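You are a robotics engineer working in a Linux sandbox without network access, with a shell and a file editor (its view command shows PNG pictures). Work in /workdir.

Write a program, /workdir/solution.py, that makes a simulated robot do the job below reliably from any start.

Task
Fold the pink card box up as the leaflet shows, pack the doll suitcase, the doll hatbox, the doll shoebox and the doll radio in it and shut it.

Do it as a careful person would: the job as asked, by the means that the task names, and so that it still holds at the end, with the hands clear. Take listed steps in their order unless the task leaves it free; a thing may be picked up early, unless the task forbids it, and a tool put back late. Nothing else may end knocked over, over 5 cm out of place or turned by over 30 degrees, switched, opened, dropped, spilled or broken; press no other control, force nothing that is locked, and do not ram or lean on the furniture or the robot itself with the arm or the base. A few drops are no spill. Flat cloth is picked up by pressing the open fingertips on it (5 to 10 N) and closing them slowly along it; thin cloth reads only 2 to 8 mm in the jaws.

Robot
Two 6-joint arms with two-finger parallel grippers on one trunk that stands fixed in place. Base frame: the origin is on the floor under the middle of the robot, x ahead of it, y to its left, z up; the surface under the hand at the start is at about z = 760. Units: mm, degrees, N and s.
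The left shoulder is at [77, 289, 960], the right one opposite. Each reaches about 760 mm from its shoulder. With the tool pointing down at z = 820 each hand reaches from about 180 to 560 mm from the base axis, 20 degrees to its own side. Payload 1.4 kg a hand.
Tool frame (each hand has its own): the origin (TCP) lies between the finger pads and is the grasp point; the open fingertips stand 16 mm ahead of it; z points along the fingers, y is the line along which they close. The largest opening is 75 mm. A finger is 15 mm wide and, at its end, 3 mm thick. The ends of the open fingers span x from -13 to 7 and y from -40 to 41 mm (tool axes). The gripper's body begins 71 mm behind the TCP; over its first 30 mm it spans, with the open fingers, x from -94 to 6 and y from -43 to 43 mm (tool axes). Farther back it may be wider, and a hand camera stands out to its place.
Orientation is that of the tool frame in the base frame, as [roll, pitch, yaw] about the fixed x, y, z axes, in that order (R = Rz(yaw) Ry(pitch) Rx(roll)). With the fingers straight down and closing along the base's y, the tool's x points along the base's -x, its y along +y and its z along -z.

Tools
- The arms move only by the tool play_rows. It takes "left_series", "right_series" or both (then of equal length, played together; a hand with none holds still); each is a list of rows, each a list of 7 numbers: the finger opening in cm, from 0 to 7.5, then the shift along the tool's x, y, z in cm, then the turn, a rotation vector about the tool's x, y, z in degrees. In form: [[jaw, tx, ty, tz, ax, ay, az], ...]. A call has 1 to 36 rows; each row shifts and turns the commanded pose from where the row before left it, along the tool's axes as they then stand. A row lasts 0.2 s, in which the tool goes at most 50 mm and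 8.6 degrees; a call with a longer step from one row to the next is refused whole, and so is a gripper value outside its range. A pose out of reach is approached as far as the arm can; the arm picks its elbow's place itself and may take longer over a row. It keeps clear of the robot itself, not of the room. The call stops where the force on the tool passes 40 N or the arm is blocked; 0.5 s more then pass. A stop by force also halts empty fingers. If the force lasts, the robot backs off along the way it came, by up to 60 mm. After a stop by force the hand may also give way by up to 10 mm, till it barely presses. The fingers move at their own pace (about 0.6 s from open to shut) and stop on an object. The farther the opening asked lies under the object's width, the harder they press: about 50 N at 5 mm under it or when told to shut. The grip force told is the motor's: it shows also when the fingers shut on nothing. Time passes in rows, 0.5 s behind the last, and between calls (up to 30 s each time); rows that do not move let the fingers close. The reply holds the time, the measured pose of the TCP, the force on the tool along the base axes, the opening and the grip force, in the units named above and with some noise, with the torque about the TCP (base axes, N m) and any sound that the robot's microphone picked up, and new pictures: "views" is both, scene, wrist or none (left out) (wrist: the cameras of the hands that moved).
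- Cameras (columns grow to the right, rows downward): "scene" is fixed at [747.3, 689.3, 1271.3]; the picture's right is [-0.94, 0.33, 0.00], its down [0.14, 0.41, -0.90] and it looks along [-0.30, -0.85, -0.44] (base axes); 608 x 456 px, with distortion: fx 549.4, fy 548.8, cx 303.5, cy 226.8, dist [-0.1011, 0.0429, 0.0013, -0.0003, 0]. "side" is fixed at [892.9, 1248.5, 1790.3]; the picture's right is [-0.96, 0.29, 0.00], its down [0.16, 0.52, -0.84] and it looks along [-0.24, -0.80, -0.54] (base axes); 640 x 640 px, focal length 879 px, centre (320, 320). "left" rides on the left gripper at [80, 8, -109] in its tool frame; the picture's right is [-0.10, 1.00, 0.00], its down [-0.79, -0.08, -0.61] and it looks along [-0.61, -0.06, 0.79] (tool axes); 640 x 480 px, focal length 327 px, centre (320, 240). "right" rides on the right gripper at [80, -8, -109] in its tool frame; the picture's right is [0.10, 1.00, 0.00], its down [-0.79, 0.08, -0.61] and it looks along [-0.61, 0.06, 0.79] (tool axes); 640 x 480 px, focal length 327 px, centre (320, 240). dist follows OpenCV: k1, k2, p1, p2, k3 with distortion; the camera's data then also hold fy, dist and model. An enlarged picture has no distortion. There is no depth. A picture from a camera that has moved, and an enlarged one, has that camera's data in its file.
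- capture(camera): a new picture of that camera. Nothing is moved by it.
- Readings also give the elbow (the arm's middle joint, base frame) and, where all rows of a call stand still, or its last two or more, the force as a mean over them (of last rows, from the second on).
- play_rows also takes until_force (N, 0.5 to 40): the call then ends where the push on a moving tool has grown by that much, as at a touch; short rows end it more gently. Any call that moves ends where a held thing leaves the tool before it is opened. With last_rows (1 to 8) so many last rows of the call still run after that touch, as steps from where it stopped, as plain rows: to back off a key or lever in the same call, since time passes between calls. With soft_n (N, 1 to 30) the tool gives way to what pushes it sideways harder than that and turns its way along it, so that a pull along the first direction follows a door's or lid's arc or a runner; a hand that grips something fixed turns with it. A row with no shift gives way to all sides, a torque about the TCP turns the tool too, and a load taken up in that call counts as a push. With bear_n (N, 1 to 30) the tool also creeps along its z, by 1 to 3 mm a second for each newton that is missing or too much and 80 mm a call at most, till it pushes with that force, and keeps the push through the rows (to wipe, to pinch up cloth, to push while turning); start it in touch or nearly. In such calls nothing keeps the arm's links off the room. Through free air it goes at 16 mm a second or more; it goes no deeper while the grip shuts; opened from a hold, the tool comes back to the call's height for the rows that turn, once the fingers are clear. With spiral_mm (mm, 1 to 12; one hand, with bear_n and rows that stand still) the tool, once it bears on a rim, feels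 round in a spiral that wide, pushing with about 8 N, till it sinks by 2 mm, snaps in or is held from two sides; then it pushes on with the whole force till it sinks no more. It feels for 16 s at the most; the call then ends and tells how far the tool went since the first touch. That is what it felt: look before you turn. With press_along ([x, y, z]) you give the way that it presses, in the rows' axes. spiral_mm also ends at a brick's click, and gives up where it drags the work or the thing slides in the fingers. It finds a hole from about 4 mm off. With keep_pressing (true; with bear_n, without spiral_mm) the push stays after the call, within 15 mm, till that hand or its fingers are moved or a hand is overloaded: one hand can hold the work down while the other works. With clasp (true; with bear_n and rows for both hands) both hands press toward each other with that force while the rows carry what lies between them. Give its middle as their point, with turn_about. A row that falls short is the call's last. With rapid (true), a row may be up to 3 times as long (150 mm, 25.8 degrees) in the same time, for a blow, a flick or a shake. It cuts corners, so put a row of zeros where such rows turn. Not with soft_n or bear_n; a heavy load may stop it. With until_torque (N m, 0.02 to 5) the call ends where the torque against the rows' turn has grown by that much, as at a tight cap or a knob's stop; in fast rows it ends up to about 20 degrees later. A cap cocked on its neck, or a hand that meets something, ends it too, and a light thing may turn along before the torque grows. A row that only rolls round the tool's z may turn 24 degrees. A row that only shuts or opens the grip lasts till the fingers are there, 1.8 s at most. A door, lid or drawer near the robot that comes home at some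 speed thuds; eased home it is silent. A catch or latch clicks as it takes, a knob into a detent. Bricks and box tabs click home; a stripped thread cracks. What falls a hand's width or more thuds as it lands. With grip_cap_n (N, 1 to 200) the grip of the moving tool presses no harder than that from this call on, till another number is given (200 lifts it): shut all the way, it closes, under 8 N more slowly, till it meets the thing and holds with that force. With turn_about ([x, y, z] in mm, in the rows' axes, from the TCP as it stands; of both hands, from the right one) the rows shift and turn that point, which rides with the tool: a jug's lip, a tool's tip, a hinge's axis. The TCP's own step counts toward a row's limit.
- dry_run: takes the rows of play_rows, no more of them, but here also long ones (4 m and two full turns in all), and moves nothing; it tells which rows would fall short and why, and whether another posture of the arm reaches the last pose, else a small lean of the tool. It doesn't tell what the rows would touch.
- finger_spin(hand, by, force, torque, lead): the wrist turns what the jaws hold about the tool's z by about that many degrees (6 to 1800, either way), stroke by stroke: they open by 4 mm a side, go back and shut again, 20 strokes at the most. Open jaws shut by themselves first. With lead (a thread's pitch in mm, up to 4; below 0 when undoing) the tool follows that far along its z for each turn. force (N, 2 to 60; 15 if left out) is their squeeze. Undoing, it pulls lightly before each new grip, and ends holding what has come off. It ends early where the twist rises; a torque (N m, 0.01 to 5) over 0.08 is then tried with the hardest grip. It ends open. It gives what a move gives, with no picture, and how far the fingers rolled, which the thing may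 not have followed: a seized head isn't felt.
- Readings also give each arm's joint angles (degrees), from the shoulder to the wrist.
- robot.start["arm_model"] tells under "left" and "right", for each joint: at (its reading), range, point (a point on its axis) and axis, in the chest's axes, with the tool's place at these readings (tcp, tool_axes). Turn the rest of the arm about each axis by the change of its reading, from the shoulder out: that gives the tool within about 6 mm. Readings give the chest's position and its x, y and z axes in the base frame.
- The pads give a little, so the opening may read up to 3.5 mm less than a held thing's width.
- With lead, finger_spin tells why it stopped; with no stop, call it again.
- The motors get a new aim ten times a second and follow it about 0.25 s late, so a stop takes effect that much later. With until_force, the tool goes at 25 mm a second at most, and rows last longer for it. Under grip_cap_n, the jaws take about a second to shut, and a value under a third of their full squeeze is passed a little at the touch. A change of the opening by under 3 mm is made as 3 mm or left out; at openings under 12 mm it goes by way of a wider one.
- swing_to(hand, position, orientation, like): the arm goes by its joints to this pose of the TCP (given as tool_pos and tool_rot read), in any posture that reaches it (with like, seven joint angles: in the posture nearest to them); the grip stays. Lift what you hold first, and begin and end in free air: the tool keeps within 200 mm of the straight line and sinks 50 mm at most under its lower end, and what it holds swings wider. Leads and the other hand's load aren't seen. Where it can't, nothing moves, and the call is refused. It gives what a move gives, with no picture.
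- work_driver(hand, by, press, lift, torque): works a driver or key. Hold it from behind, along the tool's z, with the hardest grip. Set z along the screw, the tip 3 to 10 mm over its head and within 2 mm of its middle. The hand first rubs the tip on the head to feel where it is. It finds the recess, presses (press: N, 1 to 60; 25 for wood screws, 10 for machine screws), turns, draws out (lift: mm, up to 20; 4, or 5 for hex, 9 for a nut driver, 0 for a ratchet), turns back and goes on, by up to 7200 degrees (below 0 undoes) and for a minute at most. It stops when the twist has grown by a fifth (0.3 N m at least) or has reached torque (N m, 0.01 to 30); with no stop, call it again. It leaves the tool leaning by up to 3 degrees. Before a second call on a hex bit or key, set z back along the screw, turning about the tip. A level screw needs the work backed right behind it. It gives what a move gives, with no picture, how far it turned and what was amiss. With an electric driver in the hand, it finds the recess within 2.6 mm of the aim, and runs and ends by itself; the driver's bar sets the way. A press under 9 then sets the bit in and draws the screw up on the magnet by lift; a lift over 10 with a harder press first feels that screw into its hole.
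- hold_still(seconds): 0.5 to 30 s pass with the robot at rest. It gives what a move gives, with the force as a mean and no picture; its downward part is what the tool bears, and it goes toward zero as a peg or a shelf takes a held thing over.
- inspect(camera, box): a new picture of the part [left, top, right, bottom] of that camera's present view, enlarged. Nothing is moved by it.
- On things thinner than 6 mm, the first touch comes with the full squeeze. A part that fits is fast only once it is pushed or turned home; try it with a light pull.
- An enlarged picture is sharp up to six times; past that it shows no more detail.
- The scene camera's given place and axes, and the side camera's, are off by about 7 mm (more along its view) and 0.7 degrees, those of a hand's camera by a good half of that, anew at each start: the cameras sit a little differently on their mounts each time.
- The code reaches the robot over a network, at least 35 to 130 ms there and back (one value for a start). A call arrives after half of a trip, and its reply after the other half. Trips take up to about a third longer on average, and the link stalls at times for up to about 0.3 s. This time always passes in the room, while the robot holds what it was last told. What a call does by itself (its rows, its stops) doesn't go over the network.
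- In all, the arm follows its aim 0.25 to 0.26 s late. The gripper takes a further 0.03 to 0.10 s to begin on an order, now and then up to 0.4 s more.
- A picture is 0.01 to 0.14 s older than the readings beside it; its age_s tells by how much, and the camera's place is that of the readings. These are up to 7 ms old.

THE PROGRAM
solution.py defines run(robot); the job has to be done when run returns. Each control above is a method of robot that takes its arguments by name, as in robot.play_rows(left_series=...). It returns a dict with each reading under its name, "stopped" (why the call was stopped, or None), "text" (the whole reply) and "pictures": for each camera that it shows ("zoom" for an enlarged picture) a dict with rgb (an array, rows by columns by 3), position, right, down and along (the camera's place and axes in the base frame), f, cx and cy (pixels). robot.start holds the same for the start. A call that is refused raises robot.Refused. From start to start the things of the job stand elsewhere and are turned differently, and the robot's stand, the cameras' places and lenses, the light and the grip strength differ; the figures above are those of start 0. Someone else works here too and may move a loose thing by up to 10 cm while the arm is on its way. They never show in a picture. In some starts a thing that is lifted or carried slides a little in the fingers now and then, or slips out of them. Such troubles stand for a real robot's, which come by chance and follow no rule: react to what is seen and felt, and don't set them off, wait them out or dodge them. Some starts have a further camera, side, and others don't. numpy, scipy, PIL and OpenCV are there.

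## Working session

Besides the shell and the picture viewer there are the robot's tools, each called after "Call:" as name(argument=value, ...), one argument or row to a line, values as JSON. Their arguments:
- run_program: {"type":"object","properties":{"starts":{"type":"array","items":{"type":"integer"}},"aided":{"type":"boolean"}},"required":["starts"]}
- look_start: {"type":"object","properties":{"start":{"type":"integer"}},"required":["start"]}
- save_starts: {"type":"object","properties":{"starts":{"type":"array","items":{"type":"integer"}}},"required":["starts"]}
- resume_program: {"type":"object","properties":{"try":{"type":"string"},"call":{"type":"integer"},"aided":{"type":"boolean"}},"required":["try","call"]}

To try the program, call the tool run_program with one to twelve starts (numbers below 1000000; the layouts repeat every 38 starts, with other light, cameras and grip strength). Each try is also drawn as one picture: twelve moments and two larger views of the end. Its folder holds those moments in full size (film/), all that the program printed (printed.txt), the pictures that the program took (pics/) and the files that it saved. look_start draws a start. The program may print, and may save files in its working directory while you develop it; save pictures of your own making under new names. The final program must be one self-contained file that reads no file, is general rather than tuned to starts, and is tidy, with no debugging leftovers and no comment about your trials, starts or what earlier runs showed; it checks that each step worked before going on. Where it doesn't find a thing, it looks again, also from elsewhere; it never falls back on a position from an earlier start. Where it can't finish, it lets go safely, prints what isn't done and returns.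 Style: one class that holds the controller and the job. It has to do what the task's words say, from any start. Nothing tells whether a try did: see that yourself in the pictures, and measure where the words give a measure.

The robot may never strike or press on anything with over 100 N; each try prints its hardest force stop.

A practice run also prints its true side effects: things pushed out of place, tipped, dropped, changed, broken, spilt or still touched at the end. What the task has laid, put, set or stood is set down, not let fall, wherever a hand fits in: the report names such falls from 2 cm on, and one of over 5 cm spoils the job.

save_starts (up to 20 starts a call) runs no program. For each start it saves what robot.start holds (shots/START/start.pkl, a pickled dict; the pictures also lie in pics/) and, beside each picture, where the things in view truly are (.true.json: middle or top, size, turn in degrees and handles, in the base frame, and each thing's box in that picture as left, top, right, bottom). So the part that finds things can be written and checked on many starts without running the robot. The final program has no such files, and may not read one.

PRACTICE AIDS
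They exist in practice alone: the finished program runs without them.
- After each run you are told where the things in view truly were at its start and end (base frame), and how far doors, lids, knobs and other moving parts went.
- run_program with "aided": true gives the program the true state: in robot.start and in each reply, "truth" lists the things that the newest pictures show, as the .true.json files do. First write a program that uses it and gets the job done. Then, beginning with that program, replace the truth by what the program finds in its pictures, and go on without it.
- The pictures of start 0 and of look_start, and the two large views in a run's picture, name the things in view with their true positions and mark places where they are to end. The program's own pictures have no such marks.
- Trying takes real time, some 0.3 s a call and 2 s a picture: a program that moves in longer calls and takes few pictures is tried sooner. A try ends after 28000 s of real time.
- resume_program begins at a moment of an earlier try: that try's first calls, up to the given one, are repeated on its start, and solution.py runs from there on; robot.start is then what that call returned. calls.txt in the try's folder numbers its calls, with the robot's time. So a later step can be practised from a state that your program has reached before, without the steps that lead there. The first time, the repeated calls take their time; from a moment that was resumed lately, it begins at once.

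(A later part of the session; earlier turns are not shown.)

```bash
cd /workdir/src; sed -n 1,400p c_job.py
```

```text
    # ------------------------------------------------------------ choosing poses

    def options(self, hand, move, count):
        """The best of a move's variants that this hand can do: their numbers, joint readings and merits."""
        move.axes = np.broadcast_to(move.axes, move.places.shape + (3,))
        q, room = self.joints(hand, move.places, move.axes)
        room = room.min(1)
        merit, reached = move.merit + .3 * np.minimum(room, 18), np.nonzero(room > 5)[0]
        for failed in self.failed[hand]:
            merit -= 7 * np.exp(-((q[:, 1] - failed) ** 2).sum(1) / 40 ** 2)
        for k, load in getattr(move, 'loads', {}).items():
            extra = self.push(hand, q[reached, k], load)
            give = shift_by(hand, q[reached, k], extra) / GIVE
            merit[reached] -= 12 * np.maximum(give - .8, 0)
            room[reached] *= (give < 1.3) & (joint_room(q[reached, k] + extra) > 2)
        order, slacks = np.argsort(self.random.normal(size=len(room)) * (1 + count / 50) - merit), np.full(len(room), 8.)
        order, found = order[room[order] > 5], np.zeros(0, int)
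        for first in range(0, min(len(order), 1500), 4 * count):
            keep = order[first:first + 4 * count]
            for k, (jaw, shape) in enumerate(zip(move.jaws, move.shapes)):
                if len(keep):
                    gaps = self.gaps(hand, q[keep, k], jaw, shape, skip=('arm', *move.skip))
                    slack = np.min([gap for name, gap in gaps.items() if name not in move.touch], 0)
                    slacks[keep] = np.minimum(slacks[keep], slack)
                    keep = keep[(slack > 1.5) & (np.min(list(gaps.values()), 0) > -3)]
            for k, load in getattr(move, 'loads', {}).items():
                keep = keep[self.beam_gap(hand, q[keep, k] + self.push(hand, q[keep, k], load)) > 4]
            if hasattr(move, 'beside'):
                apart = self.apart(hand, q[keep, -3:, None], 0, move.beside, 74).min((1, 2))
                merit[keep] += .3 * np.minimum(apart - 20, 0)
                keep = keep[apart > -15]
            found = np.r_[found, keep]
            if len(found) >= count:
                break
        merit += .5 * (slacks - 8)
        found = found[np.argsort(-merit[found])][:count]
        return found, q[found], merit[found]

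    def pins(self, region):
        """A move in which the shut fingers come down between two corners, on flat card or on the front wall's top."""
        axes = self.leans(50, 9000 if region == RIM else 2500)
        spots = np.c_[self.random.uniform(*region, (len(axes), 2)), np.full(len(axes), 51. if region == RIM else 3.)]
        tips = foremost(axes, -Z) + np.outer(-2 * np.sign(axes[:, 2, 1]), Y)
        under = [name for name in NAMES if panel_gap(self.shape(), name, spots).min() < 8 and (region == RIM or abs(self.angle(name)) < 20)]
        merit = -.1 * acos(-axes[:, 2, 2]) - .02 * np.linalg.norm(spots[:, :2] - np.mean(region, 0), axis=1)
        return SimpleNamespace(places=(spots - apply(axes, tips))[:, None] + [30 * Z, 0 * Z], axes=axes[:, None].repeat(2, 1),
                               merit=merit, jaws=[0, 0], touch=('table', *under), skip=(), spot=spots, tip=tips)

    def holds(self, move):
        """Ways to hold the box down in a move's region, while it goes through its shapes."""
        held = move.shapes[:getattr(move, 'release', None)]
        shapes = [self.shape(), *held[::-max(1, len(held) // 5)]]
        keys, ways = np.minimum(range(len(shapes)), 1), [self.pins(move.region)]
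        if self.hold and np.array_equal(np.clip(self.hold.spot[:2], *move.region), self.hold.spot[:2]):
            ways.insert(0, varied(self.hold, merit=np.array([6.]), places=self.hold.places[None], axes=self.hold.axes[None], kept=True))
        return [varied(way, places=way.places[:, keys], axes=way.axes[:, keys], shapes=shapes, jaws=0 * keys, loads={1: move.press})
                for way in ways]

    def card_clear(self, poses, move):
        """For each pose of the box, whether the card that a move raises stays clear of the things around."""
        points, now = np.array([card_points(shape) for shape in move.shapes[::-2]]), card_points(self.shape())
        points = points[points[..., 2] > now[:, 2] + 12][::3]
        return (self.field[cells(in_room(poses, points))] > 0).all(1)

    def choose(self, moves):
        """The best hand and variant among some moves, its joint readings, and the other hand's hold if one is needed."""
        @lru_cache(None)
        def helps(hand, k):
            ways = [way for way in self.holds(moves[k]) if getattr(way, 'hand', hand) == hand]
            return [(way, *self.options(hand, way, 200 // len(ways))) for way in ways]

        @lru_cache(None)
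        def sequels(hand, k):
            return self.options(hand, moves[k].sequel, 60)[1]

        choices, best = [], (-np.inf,)
        for k, move in enumerate(moves):
            for hand in [*getattr(move, 'hands', SIDE)] * int(self.card_clear(self.x[None, BOX], move)[0]):
                choices += [(merit, hand, k, number, q) for number, q, merit in zip(*self.options(hand, move, 24))]
        for merit, hand, k, number, q in sorted(choices, key=lambda choice: -choice[0]):
            move, other = moves[k], OTHER[hand]
            if not hasattr(move, 'region'):
                return hand, variant(move, number), q, None
            if hasattr(move, 'sequel') and (self.apart(hand, q[-3:-1, None, None], 74, sequels(other, k), 0).min((0, 2)) > 8).sum() < 4:
                continue
            for way, held, held_q, held_merit in helps(other, k):
                both = merit + held_merit + 4
                if hasattr(move, 'out'):
                    both -= .1 * abs(np.cross(np.reshape(way.spot, (-1, 3))[held] - move.places[number, 1], move.out)[:, 2])
                both = self.side_by_side(hand, move, q, held_q, both, best[0] + 1)
                if both.max(initial=-np.inf) > best[0]:
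                    hold = self.hold if hasattr(way, 'kept') else varied(variant(way, held[both.argmax()]), hand=other)
                    best = both.max(), hand, variant(move, number), q, hold
        if len(best) == 1:
            raise OutOfReach('no pose of the arms reaches the place')
        return best[1:]

    def side_by_side(self, hand, move, q, held_q, merit, least):
        """The merits of holds during a move, lowered where the arms come close; holds under the least are ruled out.
        The robot also keeps apart the poses that the arms are sent to in order to push."""
        held_q = np.concatenate([held_q[:, :2], held_q[:, 1:2] + self.push(OTHER[hand], held_q[:, 1:2], move.press)], 1)
        last = getattr(move, 'release', len(q)) - 1
        poses = [(k, q[k], 0) for k in (0, *range(last, 0, -2))] + \
                [(k, q[k] + self.push(hand, q[k], load), 5) for k, load in getattr(move, 'loads', {}).items()]
        lowered = merit.copy()
        for k, pose, ease in poses:
            rest = lowered > least
            if rest.any():
                apart = (self.apart(hand, pose, move.jaws[k], held_q[rest][:, [1, 2] if k else [0, 0]], 0) + [ease, 5]).min(1)
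                lowered[rest] = np.where(apart > 5, np.minimum(lowered[rest], merit[rest] - 4 + .2 * apart), -np.inf)
        return np.where(lowered > least, lowered, -np.inf)

    def arrange(self, moves):
        """Chooses a hand and a variant among some moves, holds the box with the other hand if the move asks for
        that, and brings the hand to the move's first pose."""
        hand, move, q, hold = self.choose(moves)
        self.failed[hand].append(q[1])
        self.bent.update(self.unsure)
        ends = {hand: (q[0], move.jaws[0])}
        if hold is None or hold is not self.hold:
            self.unpin()
            if hold:
                ends[hold.hand] = self.joints(hold.hand, hold.places[0], hold.axes[0])[0], 0
                self.failed[hold.hand].append(ends[hold.hand][0])
            elif self.apart(hand, q, 75, self.reading(OTHER[hand]), 75).min() < 25:
                ends[OTHER[hand]] = PARK, self.jaw[OTHER[hand]]
        self.bring(ends)
        self.confirm(*self.unsure)
        if hold:
            self.pin(hold, move.press)
        return hand, move

    def confirm(self, *names):
        """Makes sure that the box and these of its creases are still as they were when a move was planned."""
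        pose, angles = self.x[BOX], self.angles()
        quality, _ = self.update(self.snapshots(), [], names)
        if quality < 0 or (abs(self.x[BOX] - pose) > [9, 9, 4]).any() or abs(self.angles() - angles).max() > 12:
            raise Moved("the box isn't as it was")

    def bring(self, ends, margin=10):
        """Takes the hands to their joint readings and openings, one after the other, parking one if it is in the way."""
        orders = [[(hand, *ends[hand]) for hand in order] for order in permutations(ends)]
        parked = {hand: (hand, PARK, self.jaw[hand]) for hand in ends}
        orders += [[parked[order[-1][0]], *order] for order in orders] + \
                  [[parked[step[0]] for step in order] + order for order in orders if len(order) > 1]
        for (more, tries), order in product(((12, 0), (12, 60), (0, 60), (0, 400)), orders):
            state, ways = {hand: (self.reading(hand), self.opening(hand)) for hand in SIDE}, []
            for hand, end, jaw in order:
                opening, other = max(jaw, state[hand][1]), state[OTHER[hand]]
                up, down = (self.raised(hand, q, opening, other) for q in (state[hand][0], end))
                way = self.apart(hand, end, opening, *other) > 3 and self.way_between(hand, up, down, opening, margin + more, other, tries)
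                if not way:
                    break
                state[hand] = end, jaw
                ways.append([up, *way, end])
            else:
                for (hand, _, jaw), way in zip(order, ways):
                    self.travel(hand, way, jaw)
                return
        raise Trouble('the arms find no free way')

    def pin(self, hold, press):
        """Presses the box on the table with a force."""
        hand, place, tip = hold.hand, hold.places[1], hold.tip
        if not self.hold:
            place = place + self.lead(hand, [place + 9 * Z], [0 * Z], tip) * [1, 1, .5]
            self.follow(hand, [place - Z] * 3, forces=[-2 * Z, press * Z * .6, press], tip=tip, step=6)
        if np.linalg.norm(self.force[hand] - press) > 1:
            self.follow(hand, self.tool(hand, self.goal[hand])[0], forces=press, tip=tip)
        self.hold, hold.press = hold, press
        if self.point(hand, tip)[2] < hold.spot[2] - 14 + .7 * press[2]:
            raise Trouble('the fingers slipped off the wall')

    def unpin(self):
        hold, self.hold = self.hold, None
        if hold:
            place = self.tool(hold.hand, self.goal[hold.hand])[0]
            self.follow(hold.hand, [place, place + 33 * Z], tip=hold.tip, step=9)

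    # ------------------------------------------------------------ folding

    def upright(self, across, lean, pitch=35, count=1500):
        """Tool axes whose fingers close along a level direction and lean toward it, and the finger on that side."""
        side = self.random.choice([-1., 1.], count)
        y = np.outer(side, across)
        pitches = self.random.uniform(-pitch, pitch, count)
        axes = about(np.cross(Z, across), self.random.uniform(*lean, count)) @ about(across, pitches) @ \
            np.stack([np.cross(y, -Z), y, 0 * y - Z], -1)
        return axes, side, -.1 * abs(pitches)

    def edge_stroke(self, name, top, press=0, back=30):
        """A move in which the outer finger's pad leads a panel's free edge from the table up and over. Then it goes back
        beyond the upright; from 27 mm on, the inner finger draws the panel with it."""
        (_, point, axis, *_), (length, along, region) = PANELS[name], STROKES[name]
        out, angles = np.cross(Z, axis), np.r_[0, 0, np.linspace(np.clip(self.angle(name), 8, 60), 78, 6), 90, 103, 120, 135, 150, 176]
        angles = np.r_[angles[angles < top - 4], top]
        axes, side, merit = self.upright(out, (4, 8))
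        jaws = np.interp(angles, [45, 90], [60, 30])
        tips = foremost(axes, -Z)[:, None] + np.multiply.outer(np.outer(side, jaws / 2), Y)
        shift = self.random.uniform(*along, len(axes))
        radial, normal = (np.outer(f(angles), out) + np.outer(g(angles), Z) for f, g in ((cos, sin), (sin, lambda a: -cos(a))))
        path = point + 1.5 * normal + radial * np.where(angles < 82, length, length - 11)[:, None] \
            - np.outer(np.where(angles < 82, np.minimum(length * sin(angles), 7 + angles / 10), 0), Z + .1 * out)
        path[:2] += [5 * out + 30 * Z, 5 * out]
        return SimpleNamespace(places=path + np.outer(shift, abs(axis))[:, None] - apply(axes[:, None], tips), axes=axes[:, None],
                               jaws=jaws, tips=tips, shapes=[self.shape()] * 2 + [self.shape(**{name: a}) for a in angles[2:]],
                               merit=merit - .03 * abs(shift - np.mean(along)), touch=('table', PANELS[name][0], 'base'),
                               skip=[other for other in NAMES if name in carriers(other)], angles=angles[2:], out=out, length=length,
                               name=name, region=region, press=TORQUE / length * out - 24 * Z, squash=press, back=back,
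                               loads={1: -2.1 * TORQUE / length * out, 4: -2 * TORQUE / length * out, -1: -.8 * press * Z})

    def lift_edge(self, hand, move):
        """Lifts a panel that lies flat by the friction of a fingertip on its edge."""
        out, tip, length, angle, force = move.out, move.tips[0], move.length, 0, np.linalg.norm(move.loads[1])
        self.follow(hand, move.places[1] - [0 * Z, Z], move.axes[1], forces=[0 * Z, -2.5 * Z], tip=tip, step=5)
        self.follow(hand, self.stay(hand), forces=-force * out - 2 * Z, tip=tip)
        start, hinge = self.stay(hand), self.point(hand, tip) - length * out
        for goal in range(12, 80, 9):
            ahead, along, normal = about(np.cross(out, Z), np.array([goal, angle + 4, angle + 94])) @ out
            self.follow(hand, start + length * (ahead - out), forces=TORQUE / length * min(angle / 14 + .5, 1) * normal - force * along, tip=tip, step=2)
            spoke = self.point(hand, tip) - hinge
            angle = atan2(spoke[2], spoke @ out)
            if angle > 34 or spoke @ along < length - 12:
                break
        self.follow(hand, [self.stay(hand) + 6 * Z, move.places[0] + 20 * Z + 4 * out], move.axes[1], tip=tip, step=6)

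    def squash(self, hand, move):
        """Presses a panel that leans inward as far down as it goes, by force and not by way."""
        tip, axes = move.tips[-1], move.axes[-1]
        for share in (.3, .5, .75, 1, 1, 1):
            spoke = self.point(hand, tip) - PANELS[move.name][1]
            angle = 90 + atan2(-spoke @ move.out, spoke[2])
            spot = self.point(hand, tip) + (move.length - 14 - np.hypot(spoke @ move.out, spoke[2])) * (cos(angle) * move.out + sin(angle) * Z)
            slant = min(angle + 20, 170)
            self.follow(hand, spot - axes @ tip, axes, forces=max(share * move.squash, 8) * (cos(slant) * Z - sin(slant) * move.out), tip=tip)
            if angle > 168:
                break

    def fold_flat(self, moves, _):
        """Pushes a panel that is ajar up and over, and lets it come back."""
        hand, move = self.arrange(moves)
        force, tip = TORQUE / move.length, move.tips[6]
        self.follow(hand, move.places[1] - [0 * Z, Z], move.axes[1], forces=[0 * Z, -Z], tip=tip, step=6)
        inward = force * np.interp(move.angles, [15, 45, 80, 135], [2.1, 1.8, 1.1, 1])
        upward = force * np.interp(move.angles, [0, 15, 40, 90, 135], [0, .45, .4, 0, -1.3])
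        forces, rest = np.outer(upward, Z) - np.outer(inward, move.out), self.angle(move.name)
        if rest > 30:
            forces *= np.clip((move.angles - rest) / (.6 * rest + 30), .1, 1)[:, None]
        if move.squash:
            self.follow(hand, move.places[2:11], jaws=move.jaws[2:11], forces=forces[:9], tip=tip, step=3)
            with suppress(Stopped):
                self.squash(hand, move)
        else:
            self.follow(hand, move.places[2:6], jaws=move.jaws[2:6], forces=forces[:4], tip=tip, step=3)
            self.lead(hand, move.places[6:], .7 * forces[4:], tip, move.jaws[6:])
        clear = move.places[8] + move.back * move.out
        self.follow(hand, [*move.places[:7:-1], clear, clear + 30 * Z], move.axes[1], tip=tip, step=7)
        self.look(**{move.name: 90 if move.squash else 55})

    def lead(self, hand, places, forces, tip, jaws=None, offset=0):
        """Leads the tool through places against a load that is only roughly known. Gives the offset that it took."""
        axes = self.tool(hand, self.goal[hand])[1]
        for k, (place, force) in enumerate(zip(places, forces)):
            for _ in range(3):
                self.follow(hand, place + offset, jaws=None if jaws is None else jaws[k], forces=force, tip=tip, step=3)
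                miss = place + axes @ tip - self.point(hand, tip)
                self.trace('miss', miss)
                offset = offset + .8 * np.clip(miss, -10, 10)
                if np.linalg.norm(miss) < (3 if k == len(places) - 1 else 8):
                    break
        return offset

    def grip(self, name, shapes, slant=55, opening=36, pivot=False, count=2500, **more):
        """A move in which the fingers come over a wall's edge, take it by its faces and go with it through these shapes.
        With pivot, the wall may do some of its turning between the pads."""
        (ends, inward), k, side = GRIPS[name], NUMBER[name], self.random.choice([-1., 1.], count)
        slants, share = self.random.uniform(-slant, slant, count), self.random.random(count)
        y, z = np.outer(side, Z), apply(about(Z, slants), inward)
        axes, shapes = np.stack([np.cross(y, z), y, z], -1), [self.shape()] * 2 + shapes
        turns, shifts = np.array([s[0][k] for s in shapes]), np.array([s[1][k] for s in shapes])
        places = (ends[0] + np.outer(share, np.subtract(ends[1], ends[0])))[:, None] - np.eye(len(shapes))[0, :, None] * 45 * z[:, None]
        slip = pivot * self.random.random(count)
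        swings = turn(np.multiply.outer(-slip, turn_of(turns @ turns[0].T))) @ turns if pivot else turns
        return SimpleNamespace(places=apply(turns, places) + shifts, axes=swings @ axes[:, None], shapes=shapes,
                               jaws=[opening] * 2 + [3] * (len(shapes) - 2), merit=-.06 * abs(slants) - 2 * abs(share - .5) - 3 * slip,
                               touch=(), skip=(name, 'top', 'inner', 'earL', 'earR') if name == 'front' else (name,), **more)

    def take(self, hand, move, force=200):
        self.follow(hand, move.places[1], move.axes[1], step=7)
        return self.clamp(hand, 0, force)

    def let_go(self, hand, opening=36, way=45):
        place, axes = self.tool(hand, self.goal[hand])
        self.clamp(hand, opening)
        self.follow(hand, place - way * axes[:, 2], step=8)

    def ajar_moves(self, name, tries):
        """Moves that bend a crease of flat card: the rest of the blank is tipped up by a wall that stands while
        the panel is held down, or a fingertip lifts the panel's edge."""
        (region, walls), top, moves = TIPPING[name], min(46 + 6 * tries, 64), []
        shapes = [self.shape(name, **{name: a}) for a in np.linspace(0, top, 5)[1:]]
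        for move in [self.grip(wall, shapes, 45) for wall in walls if self.angle(wall) > 70]:
            lever = np.linalg.norm(move.places[:, 3] - move.places[:, 2], axis=1) / np.radians(top / 4)
            moves.append(varied(move, name=name, region=region, press=-22 * Z, action=self.tip, lever=lever,
                                merit=move.merit - .15 * np.maximum(min(100, lever.max()) - lever, 0)))
        if name in STROKES and (name.startswith('side') or tries > 1):
            move = self.edge_stroke(name, 45)
            push = -min(3 + .4 * tries, 4) * TORQUE / move.length * move.out
            moves.append(varied(move, action=self.lift_edge, merit=move.merit - 12, loads={1: push, -1: push}, press=move.press - 3 * Z))
        return moves

    def tip(self, hand, move):
        self.take(hand, move)
        self.follow(hand, move.places[2:], move.axes[2:], forces=(.5 + TORQUE / move.lever) * unit(np.diff(move.places[1:], axis=0)), step=6)
        self.follow(hand, move.places[-2:0:-1], move.axes[-2:0:-1], step=8)
        self.let_go(hand)
        self.unpin()

    def set_ajar(self, moves, _):
        """Bends a panel's crease so far that it stays off the table."""
        hand, move = self.arrange(moves)
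        move.action(hand, move)
        self.look(**{move.name: 10})

    def touching(self, name, spots, shapes, axes, side=0):
        """Where a fingertip is when its finger just touches a panel's outer face, over these spots of the panel and
        in these shapes, and the points of the panel that it touches. Side names the finger, or is 0 for both."""
        balls, k = hand_balls(0), NUMBER[name]
        finger = balls[(balls[:, 3] == 0) & (balls[:, 2] > -46), :3] - TIP
        mine = np.outer(np.broadcast_to(side, len(axes)), finger[:, 1]) >= 0
        axes, tips, contacts = np.broadcast_to(axes, (len(axes), len(shapes), 3, 3)), [], []
        for i, ((x, y, gap), (turns, shifts)) in enumerate(zip(spots, shapes)):
            flat = finger @ np.swapaxes(axes[:, i], 1, 2) @ turns[k] + [x, y, 0]
            first = np.where((outside(name, flat) < 0) & mine, flat[..., 2], -99).argmax(1)
            contacts.append(flat[np.arange(len(flat)), first])
            tips.append(turns[k] @ [x, y, 0] + shifts[k] - np.outer(contacts[-1][:, 2] + gap, turns[k][:, 2]))
        return np.stack(tips, 1), np.stack(contacts, 1)

    def ear_move(self, name):
        """A move that swings an ear in and pinches it on its side. Unless the other ear props the side, it is
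        pushed near its foot, or the side would tip in and the ear's corner catch on the floor."""
        (sx, sy), wall, start = np.sign(PANELS[name][3][0]), PANELS[name][0], min(self.angle(name), 70)
        propped = max(self.angle(ear + name[-1]) for ear in ('ear', 'rear') if ear != name[:-1]) > 70
        angles = np.r_[start, start, [a for a in (-20, 5, 30, 55, 80, 105, 130, 155, 180) if a > start + 5]]
        heights = np.interp(angles, [80, 130], [28 if propped else 18, 33])
        spots = np.c_[sx * (96.5 + heights), sy * np.interp(angles, [55, 130], [112, 104]), np.r_[12, 12, 0 * angles[3:], -6]]
        shapes = [self.shape(**{name: a, wall: np.interp(a, [30, 105], [88, 92])}) for a in angles]
        axes, side, merit = self.upright(-sx * X, (0, 0), 45, 2000)
        twist = self.random.uniform(-1, 1, (len(axes), 3)) * [20, 25, 50] * self.random.random((len(axes), 1))
        axes = turn(twist[:, None] * np.interp(angles, [30, 105], [1, 0])[:, None]) @ axes[:, None]
        tips, contacts = self.touching(name, spots, shapes, axes, side)
        high, far = (abs(contacts[..., :2]) - [96.5, 68.3]).T
        tipping = (high / np.maximum(far, 1))[(angles > 0) & (angles < 100)].mean(0)
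        merit = .6 * merit - (4 if propped else 20) * tipping - .02 * np.linalg.norm(twist, axis=1)
        jaws = np.clip(98 - sx * tips[..., 0] + np.interp(angles, [30, 55, 80, 180], [-50, -20, 12, -4]), 0, 75)
        places = tips - apply(axes, finger_tip(side[:, None], jaws))
        places[:, 0] += (68 - heights[0]) * Z
        forces = 2 * np.c_[-sx * cos(angles), -sy * sin(angles), 0 * angles] * (angles < 170)[:, None]
        return SimpleNamespace(places=places, axes=axes, openings=jaws, jaws=np.median(jaws, 0), shapes=shapes, merit=merit,
                               touch=(wall,), skip=(name,), forces=forces, name=name, propped=propped,
                               region=np.add(((-70, -75), (70, 75)), (0, 25 * sy)).tolist(), press=-20 * Z)

    def fold_ear(self, moves, _):
        """Folds an ear so far that it springs back to square."""
        hand, move = self.arrange(moves)
        self.follow(hand, move.places[1], move.axes[1], move.openings[1], step=9)
        self.follow(hand, move.places[2:], move.axes[2:], move.openings[2:], move.forces[2:], step=6)
        place = move.places[-1] * [0, 1, 1] + np.sign(move.places[-1, 0]) * (89 if move.propped else 96) * X
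        self.follow(hand, [place, place + 36 * Z], jaws=12, step=6)
        self.look(**{move.name: 90})

    def steer(self, hand, move, keys):
        """Follows some of a move's poses one by one, and learns how much of its forces the card really takes."""
        forces, share = move.forces, 1
        for k in keys:
            self.follow(hand, move.places[k], move.axes[k], move.jaws[k], share * forces[k], step=5)
            (place, axes), (goal, goal_axes) = self.tool(hand), self.tool(hand, self.goal[hand])
            aside, aside_axes = self.tool(hand, self.goal[hand] + self.push(hand, self.goal[hand], forces[k]))
            ahead, given = (forces[k] @ (p + a @ TIP - goal - goal_axes @ TIP) for p, a in ((place, axes), (aside, aside_axes)))
            share = np.clip(share - .8 * ahead / given, .5, 1.7)
            self.trace('share', share)

    def roll_move(self):
        """A move in which one fingertip stands the front wall up and rolls its top and the inner wall over the
        ears, while the other finger comes down outside the front wall. A wall that has been rolled before is
        stood up by the outer finger. A key holds the inner fingertip's y and z, the opening, the lean, three creases
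        and the force along y and z."""
        axes, side, merit = self.upright(-Y, (-3, 3), 25)
        keys, bends = [], (self.angle('top'), self.angle('inner'))
        curl, steep = sum(bends), np.interp(sum(bends), [55, 100], [40, 20])
        slope = np.array([cos(steep), sin(steep)])
        for a in np.linspace(min(self.angle('front') + .5 * curl * (curl < 30), 50), 88, 6):
            force = np.interp(a, [15, 45], [5.5, 2]), np.interp(a, [15, 45, 88], [1.5, .6, 0])
            if curl < 30:
                keys.append((-75.5 - 101.4 * cos(a), max(101.4 * sin(a) - np.interp(a, [40, 88], [13, 22]), 2), 0, 12, a, 0, 0, *force))
            elif curl < 55:
                keys.append((*self.on_panel('inner', -152, 2, front=a)[1:], 0, 12, a, *bends, *force))
            else:
                keys.append((*75 * slope + [-73 - 52 * cos(a), 48 * sin(a) - 5], 75, steep, a, *bends, 4, 0))
```

```bash
cd /workdir/src; sed -n 401,760p c_job.py
```

```text
        for least, room, lean in ((25, -20, 14), (45, 0, 16), (65, 15, 18), (85, 18, 20), (105, 12, 20), (118, 2, 14)):
            a = np.clip(curl, least, 118)
            top = min(a - 12, 90)
            _, y, z = self.on_panel('inner', -154.4, 2 * (a < 90), front=90, top=top, inner=a - top)
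            keys.append((y, z, max(y + 73 + room, 0) / cos(lean), lean, 90, top, a - top, 5 * max(cos(a), 0), -np.interp(a, [85, 118], [5.5, 8]) * sin(a)))
            if curl >= 55 and least < 80:
                keys[-1] = (*52 * slope + [-73, 44], 52, steep, 90, *bends, 4, 0)
        y, z, *rest = keys[0]
        keys = np.array([(y - 14, z + 35 + 15 * (curl > 30), *rest), (y - 14, z, *rest), *keys, (-39, 22, 34, 4, 90, 90, 48, 2, -8),
                         (-39, 5, 34, 0, 90, 90, 56, 2, -7), (-39, 75, 34, 0, 90, 90, 90, 0, 0)])
        axes = about(X, keys[:, 3]) @ axes[:, None]
        tips = foremost(axes[:, -1], -Z)[:, None] - np.multiply.outer(np.outer(side, keys[:, 2] / 2), Y)
        shift = self.random.uniform(-45, 45, len(axes))
        places = np.c_[0 * keys[:, 0], keys[:, :2]] + np.outer(shift, X)[:, None] - apply(axes, tips)
        return SimpleNamespace(places=places, axes=axes, jaws=keys[:, 2], merit=1.5 * merit - .05 * abs(shift), touch=('table',),
                               shapes=[self.shape(front=a, top=b, inner=c) for a, b, c in keys[:, 4:7]], skip=('front', 'top', 'inner'),
                               forces=np.c_[0 * keys[:, 0], keys[:, 7:]], seat=places[:, -1] - [0, 11.5, 75], loads={12: -8 * Z, -2: -25 * Z},
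                               region=((-70, 25 if curl >= 55 else 5), (70, 60)), press=-22 * Z)

    def roll_front(self, moves, _):
        """Rolls the front wall over the ears and seats its tabs."""
        hand, move = self.arrange(moves)
        if hasattr(move, 'forces'):
            self.follow(hand, move.places[1], move.axes[1], step=7)
            self.follow(hand, move.places[2:8], move.axes[2:8], move.jaws[2:8], move.forces[2:8], step=6)
            self.x[CREASES] = self.angles(front=85)
            self.update(self.snapshots(), ['front'], [])
            if self.angle('front') < 55:
                raise Trouble("the front wall didn't come up")
            self.steer(hand, move, range(8, 13))
            self.follow(hand, move.places[13:16], move.axes[13:16], move.jaws[13:16], move.forces[13:16])
        self.seat_tabs(hand, move.seat)

    def seat_tabs(self, hand, seat):
        """Pinches the inner wall against the front wall and draws it down with a light grip, until its tabs click.
        At the seat the fingertips would stand on the table between the two."""
        for height in (14, 8, 18, 12):
            self.follow(hand, seat + [0, 8, height])
            self.trace('pinch', self.clamp(hand, 0))
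            if self.opening(hand) < 11.3:
                break
            self.clamp(hand, self.opening(hand) + 18)
        for grip in (12, 12, 15, 10):
            if self.clicks > 1 or not 6 < self.clamp(hand, 0) < 13:
                break
            self.clamp(hand, 0, grip)
            with suppress(Stopped):
                self.follow(hand, [self.stay(hand)] * 3, forces=np.outer([-8, -16, -25], Z))
            self.follow(hand, self.stay(hand))
            if self.clicks < 2:
                self.clamp(hand, 15)
                self.lead(hand, [seat + 20 * Z], [0 * Z], TIP)
        self.clamp(hand, self.opening(hand) + 19)
        self.follow(hand, seat + [[0, 2, 16], [0, 0, 70]], step=6)
        self.look(**dict(front=90, top=81, inner=99, earL=90, earR=90, sideL=91, sideR=91) if self.clicks > 1 else dict(front=55, top=55, inner=62))

    def tab_move(self):
        """A move in which the fingers come down on both sides of the rolled front wall."""
        axes, _, merit = self.upright(-Y, (-3, 3), 30)
        shift = self.random.uniform(-40, 40, len(axes))
        seats = np.outer(shift, X) - 67.5 * Y - apply(axes, foremost(axes, -Z))
        return SimpleNamespace(places=seats[:, None] + [[0, 8, 80], [0, 8, 6]], axes=axes[:, None], jaws=[36, 36], shapes=[self.shape()] * 2,
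                               seat=seats, loads={1: -23 * Z}, merit=merit - .05 * abs(shift), touch=('base',), skip=('front', 'top', 'inner', 'earL', 'earR'))

    @staticmethod
    def prods(axes, direction, least, best):
        """Those of some tool axes in which the shut fingers' tip goes ahead in a level direction, with the tip, the lean
        of the fingers' leading face and a merit."""
        balls, tips = hand_balls(0), foremost(axes, unit(direction - .5 * Z))
        finger = np.float32(balls[(balls[:, 3] == 0) & (balls[:, 2] < -10), :3])
        behind, above = (np.float32(way) @ finger.T - np.float32(way * tips).sum(1)[:, None] for way in (-direction @ axes, Z @ axes))
        lean = atan2(behind, above).min(1)
        good = (lean > least) & (above.min(1) > 0)
        return axes[good], tips[good], lean[good], -.08 * abs(lean[good] - best) - .06 * acos(-axes[good, 2, 2])

    def back_moves(self, top=88):
        """Moves that lift the lid by a wing, in line with the back wall."""
        backs, lids = np.linspace(self.angle('back'), top, 7)[1:], [self.angle('lid') / 2 + 3] + [6] * 5
        shapes = [self.shape(back=a, lid=b) for a, b in zip(backs, lids)]
        return [self.grip(name, shapes, 50, pivot=True, region=MIDDLE, press=-16 * Z) for name in ('wingL', 'wingR')]

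    def break_back(self, moves, _):
        """Lifts the lid and lets it come back, so that it stays ajar."""
        hand, move = self.arrange(moves)
        self.take(hand, move, 12)
        self.follow(hand, move.places[2:], move.axes[2:], forces=[1.7 * turns[NUMBER['lid']][:, 2] for turns, _ in move.shapes[2:]], step=7)
        self.follow(hand, move.places[-2:3:-1], move.axes[-2:3:-1], step=8)
        self.let_go(hand)
        self.look(back=28, lid=2)

    def on_panel(self, name, y, gap=0., **creases):
        """A point over the middle of a panel's outer face, after changes of the creases."""
        turns, shifts = self.shape(**creases)
        return turns[NUMBER[name]] @ [0, y, -gap] + shifts[NUMBER[name]]

    def lid_move(self):
        """A move in which the shut fingertips go under the lid's end and lead it over. Then they open and stand on it.
        The rear one presses the box down at the lid's crease, and the hand turns about that to shut the lid."""
        slopes, backs, rest = np.array([AJAR, AJAR, 82, 95]), np.linspace(self.angle('back'), 88, 5), self.angle('lid')
        axes = about(X, AJAR - 90) @ about(Z, self.random.uniform(-40, 40, 2500)) @ self.upright(Y, (0, 0), 40, 2500)[0]
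        axes, tips, lean, merit = self.prods(axes, -Y, 4, 20)
        back, lid, inward = np.array([(backs[0], rest, 22)] * 3 + [(a, max(rest, 10), 24) for a in backs[1:]] +
                                     [(90, max(rest, b), c) for b, c in ((27, 32), (40, 45), (52, 58))], float).T
        total = back + lid
        along, normal = np.c_[0 * back, cos(total), sin(total)], np.c_[0 * back, -sin(total), cos(total)]
        corner = 71.5 * Y + 1.5 * Z + 48 * np.c_[0 * back, cos(back), sin(back)] + 135.5 * along - 3.5 * normal
        corner[:2] += [(16 + 40 * max(cos(total[0] + self.angle('flap')), 0)) * Y + 15 * Z, 14 * Y]
        slope, shift = np.minimum(lean[:, None], 90 - total), self.random.uniform(-25, 25, len(axes))
        places = corner - inward[:, None] * np.stack([0 * slope, sin(slope), cos(slope)], -1) - apply(axes, tips)[:, None]
        forces = (normal + np.outer(np.clip(total - 110, 0, 15) / -30, [1, 1, 1]) * along) * (TORQUE / (135 - inward))[:, None]
        sole, stride = foremost(axes, -about(X, AJAR - 90) @ Z), np.outer(38 * np.sign(axes[:, 1, 1]), Y)
        turned = about(X, slopes - AJAR) @ axes[:, None]
        spots = np.array([self.on_panel('lid', 129.5, gap, back=89, lid=a) for a, gap in zip(slopes, (5, 0, 0, 0))])
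        stances = spots + (2 * apply(axes, stride) * X)[:, None] - apply(turned, (sole + stride)[:, None])
        return SimpleNamespace(places=np.concatenate([places, stances], 1) + np.outer(shift, X)[:, None], tip=tips, heel=sole + stride, toe=sole - stride,
                               axes=np.concatenate([axes[:, None].repeat(len(back), 1), turned], 1), jaws=np.r_[0 * back, [74] * 4],
                               shapes=[self.shape(back=a, lid=b) for a, b in zip([*back, 89, 89, 89, 89], [*lid, AJAR - 4, *slopes[1:]])],
                               merit=merit - .04 * abs(shift), touch=('lid', 'flap', 'back'), skip=(), region=RIM, press=3 * Y - 16 * Z,
                               forces=forces, release=len(back) + 2, loads={-2: -20 * Z}, sequel=self.tuck_move(AJAR))

    def tuck_move(self, lid):
        """A move in which the upright fingers' face carries the flap's edge over the front wall."""
        axes, tips, lean, merit = (part[:2500] for part in self.prods(self.leans(58, 20000), Y, 2, 9))
        rest = min(self.angle('flap'), 75)
        flaps = np.r_[rest, rest, np.linspace(rest, 113, 5)]
        shapes = [self.shape(back=89, lid=lid, flap=a) for a in flaps]
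        edges = np.array([self.on_panel('flap', 293.5, back=89, lid=lid, flap=a) for a in flaps])
        edges[:2] += [-30 * Y + 15 * Z, -14 * Y]
        depths, shift = np.minimum(edges[:, 2] - 58, 21), self.random.uniform(-40, 40, len(axes))
        places = edges + (np.outer(shift, X) - apply(axes, tips))[:, None] + depths[:, None] * (np.outer(np.tan(np.radians(lean)), Y) - Z)[:, None]
        turns, bending = np.array([turns[NUMBER['flap']] for turns, _ in shapes]), TORQUE / 40 * np.sqrt((flaps - rest) / (113 - rest))
        forces = bending[:, None] * turns[:, :, 2] - (2 + bending * np.interp(flaps, [55, 75, 90, 113], [1, .6, .2, -.2]))[:, None] * turns[:, :, 1]
        return SimpleNamespace(places=places, axes=axes[:, None], tip=tips, jaws=0 * flaps, shapes=shapes, lean=lean,
                               forces=forces * np.interp(flaps, [80, 113], [1, .7])[:, None], touch=('top', 'inner', 'lid'), skip=('flap',),
                               merit=merit - .03 * abs(shift) - .5 * np.maximum(lean - 16, 0))

    def stand(self, hand, move, key, force):
        """Takes the hand that stands on the lid to one of its poses, and gives the lid's angle that the hand shows."""
        self.follow(hand, move.places[key], move.axes[key], forces=force, tip=.7 * move.heel + .3 * move.toe, step=5)
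        _, y, z = self.point(hand, move.toe) - self.point(hand, move.heel)
        self.trace('stand', round(atan2(-y, z)), self.point(hand, move.heel), self.point(hand, move.toe))
        return atan2(-y, z)

    def step_on(self, hand, move):
        """Sets the rear finger down on the lid, close to its crease and yet safely on it. Gives the move as it had to be shifted."""
        _, along, normal = about(X, AJAR - 90).T
        spot = move.places[-3] + move.axes[-3] @ move.heel
        for _ in range(6):
            self.follow(hand, move.places[-3] - 2 * normal, move.axes[-3], forces=-2.5 * normal, tip=move.toe)
            self.x[CREASES] = self.angles(back=89, lid=self.stand(hand, move, -3, -2 * Y - 9 * Z))
            miss = (spot - self.point(hand, move.heel)) @ along
            if abs(miss) < 3:
                return move
            self.follow(hand, move.places[-4] + 5 * normal, move.axes[-4], forces=-2 * normal, tip=move.toe)
            move = varied(move, places=move.places + .9 * miss * along)
            self.follow(hand, move.places[-4] + 3 * normal, forces=-2 * normal, tip=move.toe)
        raise Trouble('the hand finds no footing on the lid')

    def lid_seen(self):
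        """The angle at which pictures show the lid, with the back wall upright."""
        self.update(self.snapshots(), ['lid', 'flap'], [])
        return self.angle('back') + self.angle('lid') - 89

    def tuck_flap(self, hand, move):
        """While a hand stands on the lid, the other bends the flap in and keeps it so until it has gone down behind the front wall."""
        other, press, stances = OTHER[hand], -4.5 * Y - 20 * Z, self.joints(hand, move.places[-3:-1], move.axes[-3:-1])[0]
        tuck = varied(self.tuck_move(np.clip(max(self.stand(hand, move, -3, -1.5 * Y - 5 * Z), self.lid_seen()) - 1, 58, 68)),
                      beside=np.r_[stances, stances + self.push(hand, stances, press, move.heel)])
        numbers, q, _ = self.options(other, tuck, 24)
        if not len(numbers):
            raise Trouble("the other hand doesn't reach the flap")
        tuck = variant(tuck, numbers[0])
        self.failed[other].append(q[0, 1])
        self.bring({other: (q[0, 0], 0)})
        self.update(self.snapshots(), [], [])
        lag = self.lead(other, tuck.places[1:2], [0 * Z], tuck.tip) * [0, 0, 1]
        for k in range(2, len(tuck.places) - 1):
            self.follow(other, tuck.places[k] + lag, forces=tuck.forces[k], tip=tuck.tip)
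            if k == 3:
                self.stand(hand, move, -3, press + 6 * Z)
        with suppress(Stopped):
            lag = self.lead(other, tuck.places[-1:], tuck.forces[-1:], tuck.tip, offset=lag)
            self.follow(other, tuck.places[-1] + lag, forces=tuck.forces[-1] + 2 * Z, tip=tuck.tip)
            if self.point(other, tuck.tip)[1] > (tuck.places[-1] + tuck.axes[-1] @ tuck.tip)[1] - 8:
                self.stand(hand, move, -2, press)
        place = self.stay(other)
        lift = max(66 - self.point(other, tuck.tip)[2], 5) * (Z - sin(tuck.lean) * Y) - 4 * Y
        self.lead(other, [place + lift], [2 * Z], tuck.tip)
        self.follow(other, [self.stay(other) - 20 * Y + 5 * Z, place + 40 * Z - 55 * Y], tip=tuck.tip, step=7)

    def shut_lid(self, moves, _):
        """One hand brings the lid over and stands on it. The other, which held the box until then, tucks the flap in.
        Behind the front wall, the flap springs against it and holds the lid."""
        hand, move = self.arrange(moves)
        self.follow(hand, move.places[1], move.axes[1], tip=move.tip, step=8)
        self.follow(hand, move.places[2:-4], forces=move.forces[2:], tip=move.tip, step=6)
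        self.follow(hand, move.places[-4], jaws=74, forces=move.forces[-1], tip=move.toe, step=5)
        self.x[CREASES] = self.angles(back=89, lid=AJAR - 4)
        if (move.places[-4] - self.tool(hand)[0]) @ unit(move.forces[-1]) > 22:
            self.follow(hand, move.places[-5::-1], jaws=0, tip=move.tip, step=6)
            raise Trouble("the lid doesn't go between the walls")
        self.update(self.snapshots(), [], ['lid'])
        move = self.step_on(hand, move)
        hold, self.hold = self.hold, None
        self.follow(hold.hand, hold.places[1] + [0 * Z, 8 * Z - 4 * Y, 25 * Z - 50 * Y], tip=hold.tip, step=7)
        for _ in range(4):
            self.tuck_flap(hand, move)
            self.follow(hand, move.places[-4], move.axes[-4], forces=move.forces[-1], tip=move.toe, step=5)
            if self.lid_seen() > 77:
                self.x[CREASES] = self.angles(flap=90)
                self.stand(hand, move, -2, -9 * Z)
                self.stand(hand, move, -1, -15 * Z)
                break
            move = self.step_on(hand, move)
        self.leave_lid(hand)

    def leave_lid(self, hand):
        """Lifts the hand off the lid, and looks whether the lid stays shut with the hands clear."""
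        self.follow(hand, self.stay(hand) + [0 * Z, 50 * Z], step=6)
        self.look(back=88, lid=93)
        self.bring({hand: (PARK, 75) for hand in SIDE})
        self.look(back=88, lid=93)

    def press_move(self):
        """A move in which the shut fingers press home a lid whose flap is in."""
        axes = self.leans(40, 2500)
        tips = foremost(axes, -Z)
        return SimpleNamespace(places=[[0, -30, 100], [0, -30, 52]] - apply(axes, tips)[:, None], axes=axes[:, None], tip=tips, jaws=[0, 0],
                               shapes=[self.shape(), self.shape(back=88, lid=95)], merit=-.1 * acos(-axes[:, 2, 2]), touch=('lid',), skip=())

    def press_lid(self, moves, _):
        hand, move = self.arrange(moves)
        self.follow(hand, move.places[[1, 1]], forces=[-3 * Z, -9 * Z], tip=move.tip)
        self.leave_lid(hand)

    # ------------------------------------------------------------ packing

    def item_frame(self, name):
        """An item's axes and the middle of its foot, in the box frame."""
        (axes, origin), pose = self.box_frame(), self.items[name]
        return about(Z, pose[2] - self.x[2]), (np.r_[pose[:2], TABLE + pose[3]] - origin) @ axes

    def put(self, name, foot, yaw):
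        """Takes it that an item stands at a pose of the box frame."""
        self.items[name] = np.r_[in_room(self.x[None, BOX], foot[None])[0, 0, :2], yaw + self.x[2], foot[2]]

    def packed(self, name):
        axes, foot = self.item_frame(name)
        points = (item_outline(name) @ axes.T + foot)[:, :2]
        return abs(np.clip(points, *STOWAGE) - points).max() < 5

    def picks(self, name, count=4000):
        """Moves in which a hand takes an item from where it lies. Their grips are tool poses in the item's frame."""
        (axes, foot), size, moves = self.item_frame(name), ITEMS[name][0], []
        for yaw, width in ((0, size[1]), (90, size[0])):
            yaws = self.random.uniform(0, 360, count) if name == 'hatbox' else yaw + self.random.choice([0., 180.], count)
            pitches, rolls = self.random.uniform(-45, 45, count), self.random.uniform(-11, 11, count) * self.random.random(count)
            tools = about(Z, yaws) @ about(Y, pitches) @ about(X, rolls) @ DOWN
            heights = 3.5 + abs(sin(rolls)) * (width / 2 + 12) - apply(tools, foremost(tools, -Z))[:, 2]
            grips = apply(tools, [1, 0, -9]) * [1, 1, 0] + np.outer(heights, Z)
            moves.append(SimpleNamespace(
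                places=np.stack([grips + 35 * (Z - tools[..., 2]), grips], 1) @ axes.T + foot, axes=(axes @ tools)[:, None],
                jaws=[min(width + 30, 75)] * 2, shapes=[self.shape()] * 2, touch=(), skip=(name, 'low things'), grip=grips, tool=tools,
                merit=-.08 * abs(pitches) - .2 * abs(rolls) - max(width - 50, 0) / 3, width=width))
        return moves

    def lays(self, name, feet, yaws, merit, touch, count=1500):
        """Moves that set an item down at one of some poses of the box frame, in a grip that can take it up."""
        moves = []
        for pick, hand in product(self.picks(name), SIDE):
            numbers, _, merits = self.options(hand, pick, 60)
            if len(numbers) > 2 and len(feet):
                which, pose = self.random.integers(len(numbers), size=count), self.random.integers(len(feet), size=count)
                grips, tools, turns = pick.grip[numbers[which]], pick.tool[numbers[which]], about(Z, yaws[pose])
                places = (apply(turns, grips) + feet[pose])[:, None] + [68 * Z, 0 * Z]
                moves.append(varied(pick, places=places, axes=(turns @ tools)[:, None], jaws=[pick.width + 12] * 2, hands=[hand],
                                    merit=merits[which] + merit[pose], grip=grips, tool=tools, foot=feet[pose], yaw=yaws[pose],
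                                    wide=pick.jaws[0], item=name, touch=touch))
        return moves

    def rake_moves(self, name):
        """Moves in which the shut fingers press on an item and draw it toward the near part of the place where the items lay."""
        pose, (axes, origin), tools = self.items[name], self.box_frame(), self.leans(66, 30000)
        way = np.r_[self.home + 35 * unit(arm_foot(min(SIDE, key=lambda hand: -SIDE[hand] * pose[1]))[:2] - self.home) - pose[:2], 0]
        way *= min(1, 60 / np.linalg.norm(way))
        swept, tips = item_points(name, pose) + np.multiply.outer([.5, 1], way)[:, None], foremost(tools, -Z)
        if np.linalg.norm(way) < 15 or min(self.item_gap(other, swept).min() for other in self.items if other != name) < 2:
            return []
        top = self.item_frame(name)[1] + ITEMS[name][0][2] * Z
        places = top + np.outer([0, 0, 1, 1], way @ axes) + np.outer([30, 0, 0, 30], Z) - apply(tools, tips)[:, None]
        return [SimpleNamespace(places=places, axes=tools[:, None], tip=tips, jaws=[0] * 4, shapes=[self.shape()] * 4, touch=(), skip=(name,),
                                merit=-.1 * acos(-tools[:, 2, 2]), item=name, way=way, anywhere=True)]

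    def rake(self, moves):
        """Draws an item nearer."""
        hand, move = self.arrange(moves)
        name, pose = move.item, self.items[move.item]
        self.spot(name, hand)
        places = move.places + np.r_[self.items[name][:2] - pose[:2], 0] @ self.box_frame()[0]
        if np.linalg.norm(places[0] - move.places[0]) > 15:
            raise Moved(f'the {name} has moved')
        places[1:3] += self.lead(hand, [places[1] + 9 * Z], [0 * Z], move.tip) * [1, 1, .5]
        self.follow(hand, places[[1, 1, 2]], forces=np.outer([0, 1, 2], unit(places[2] - places[1])) - np.outer([2, 5, 5], Z), tip=move.tip)
        self.follow(hand, [self.stay(hand), places[3]], tip=move.tip, step=6)
        self.items[name] = self.items[name] + np.r_[move.way / 2, 0]
        self.spot(name, hand)

    def pack_moves(self, name, count=6000):
        """Moves that set an item down in a free corner of the box or, failing that, on one that is packed."""
        packed = [other for other in self.items if other != name and self.packed(other)]
        feet = np.c_[self.random.uniform(*STOWAGE + [[15], [-15]], (count, 2)), np.full(count, 3.5)]
        for k, other in enumerate(packed):
            feet[k:60:len(packed)] = self.item_frame(other)[1] + (ITEMS[other][0][2] + 1) * Z
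        yaws = 90 * self.random.integers(4, size=count) + self.random.normal(0, 12 if name != 'hatbox' else 45, count)
        points, stacked = item_outline(name) @ about(Z, -yaws) + feet[:, None], feet[:, 2] > 10
        walls = np.minimum(points[..., :2] - STOWAGE[0], STOWAGE[1] - points[..., :2]).min(1)
        others = np.min([self.item_gap(other, in_room(self.x[None, BOX], points)[0]).min(1) for other in self.items if other != name], 0)
        good = (walls.min(1) > 0) & (others > np.where(stacked, 0, 5)) & (feet[:, 2] < 28)
        merit = .3 * np.minimum(others, 14) - (.4 - .1 * len(packed)) * abs(walls - 5).sum(1) - 14 * stacked
        return self.lays(name, feet[good], yaws[good], merit[good], packed) or self.rake_moves(name)

    def spot(self, name, hand):
        """Looks for an item near where it should be, and then everywhere."""
        picture = self.shoot(hand)
        self.study(picture)
        views = [self.view(picture)]
        if not any(self.fit_item(name, views, self.items[name], reach) for reach in (45, 130)):
            self.seek(name)
            raise Moved(f'the {name} was not in its place')

    def seek(self, name):
        pictures = []
        for count in (2, 4, 6):
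            pictures += self.survey(count)
            if self.find_items([name], pictures):
                return
        raise GivenUp(f"the {name} isn't to be seen")

    def carry(self, moves):
        """Takes an item up and sets it down elsewhere."""
        hand, move, q, _ = self.choose(moves)
        name, pose = move.item, self.items[move.item]

        def pick():
            axes, foot = self.item_frame(name)
            return np.array([move.grip + 35 * (Z - move.tool[:, 2]), move.grip]) @ axes.T + foot, axes @ move.tool

        def holding():
            return abs(self.opening(hand) - move.width) < 9

        def set_down(places, axes):
            self.follow(hand, places, axes, step=6)
            self.clamp(hand, move.jaws[1])
            self.follow(hand, places[0], step=8)

        self.unpin()
        places, axes = pick()
        self.bring({hand: (self.joints(hand, places[0], axes)[0], move.wide), OTHER[hand]: (PARK, 75)})
        for _ in range(2):
            self.spot(name, hand)
```

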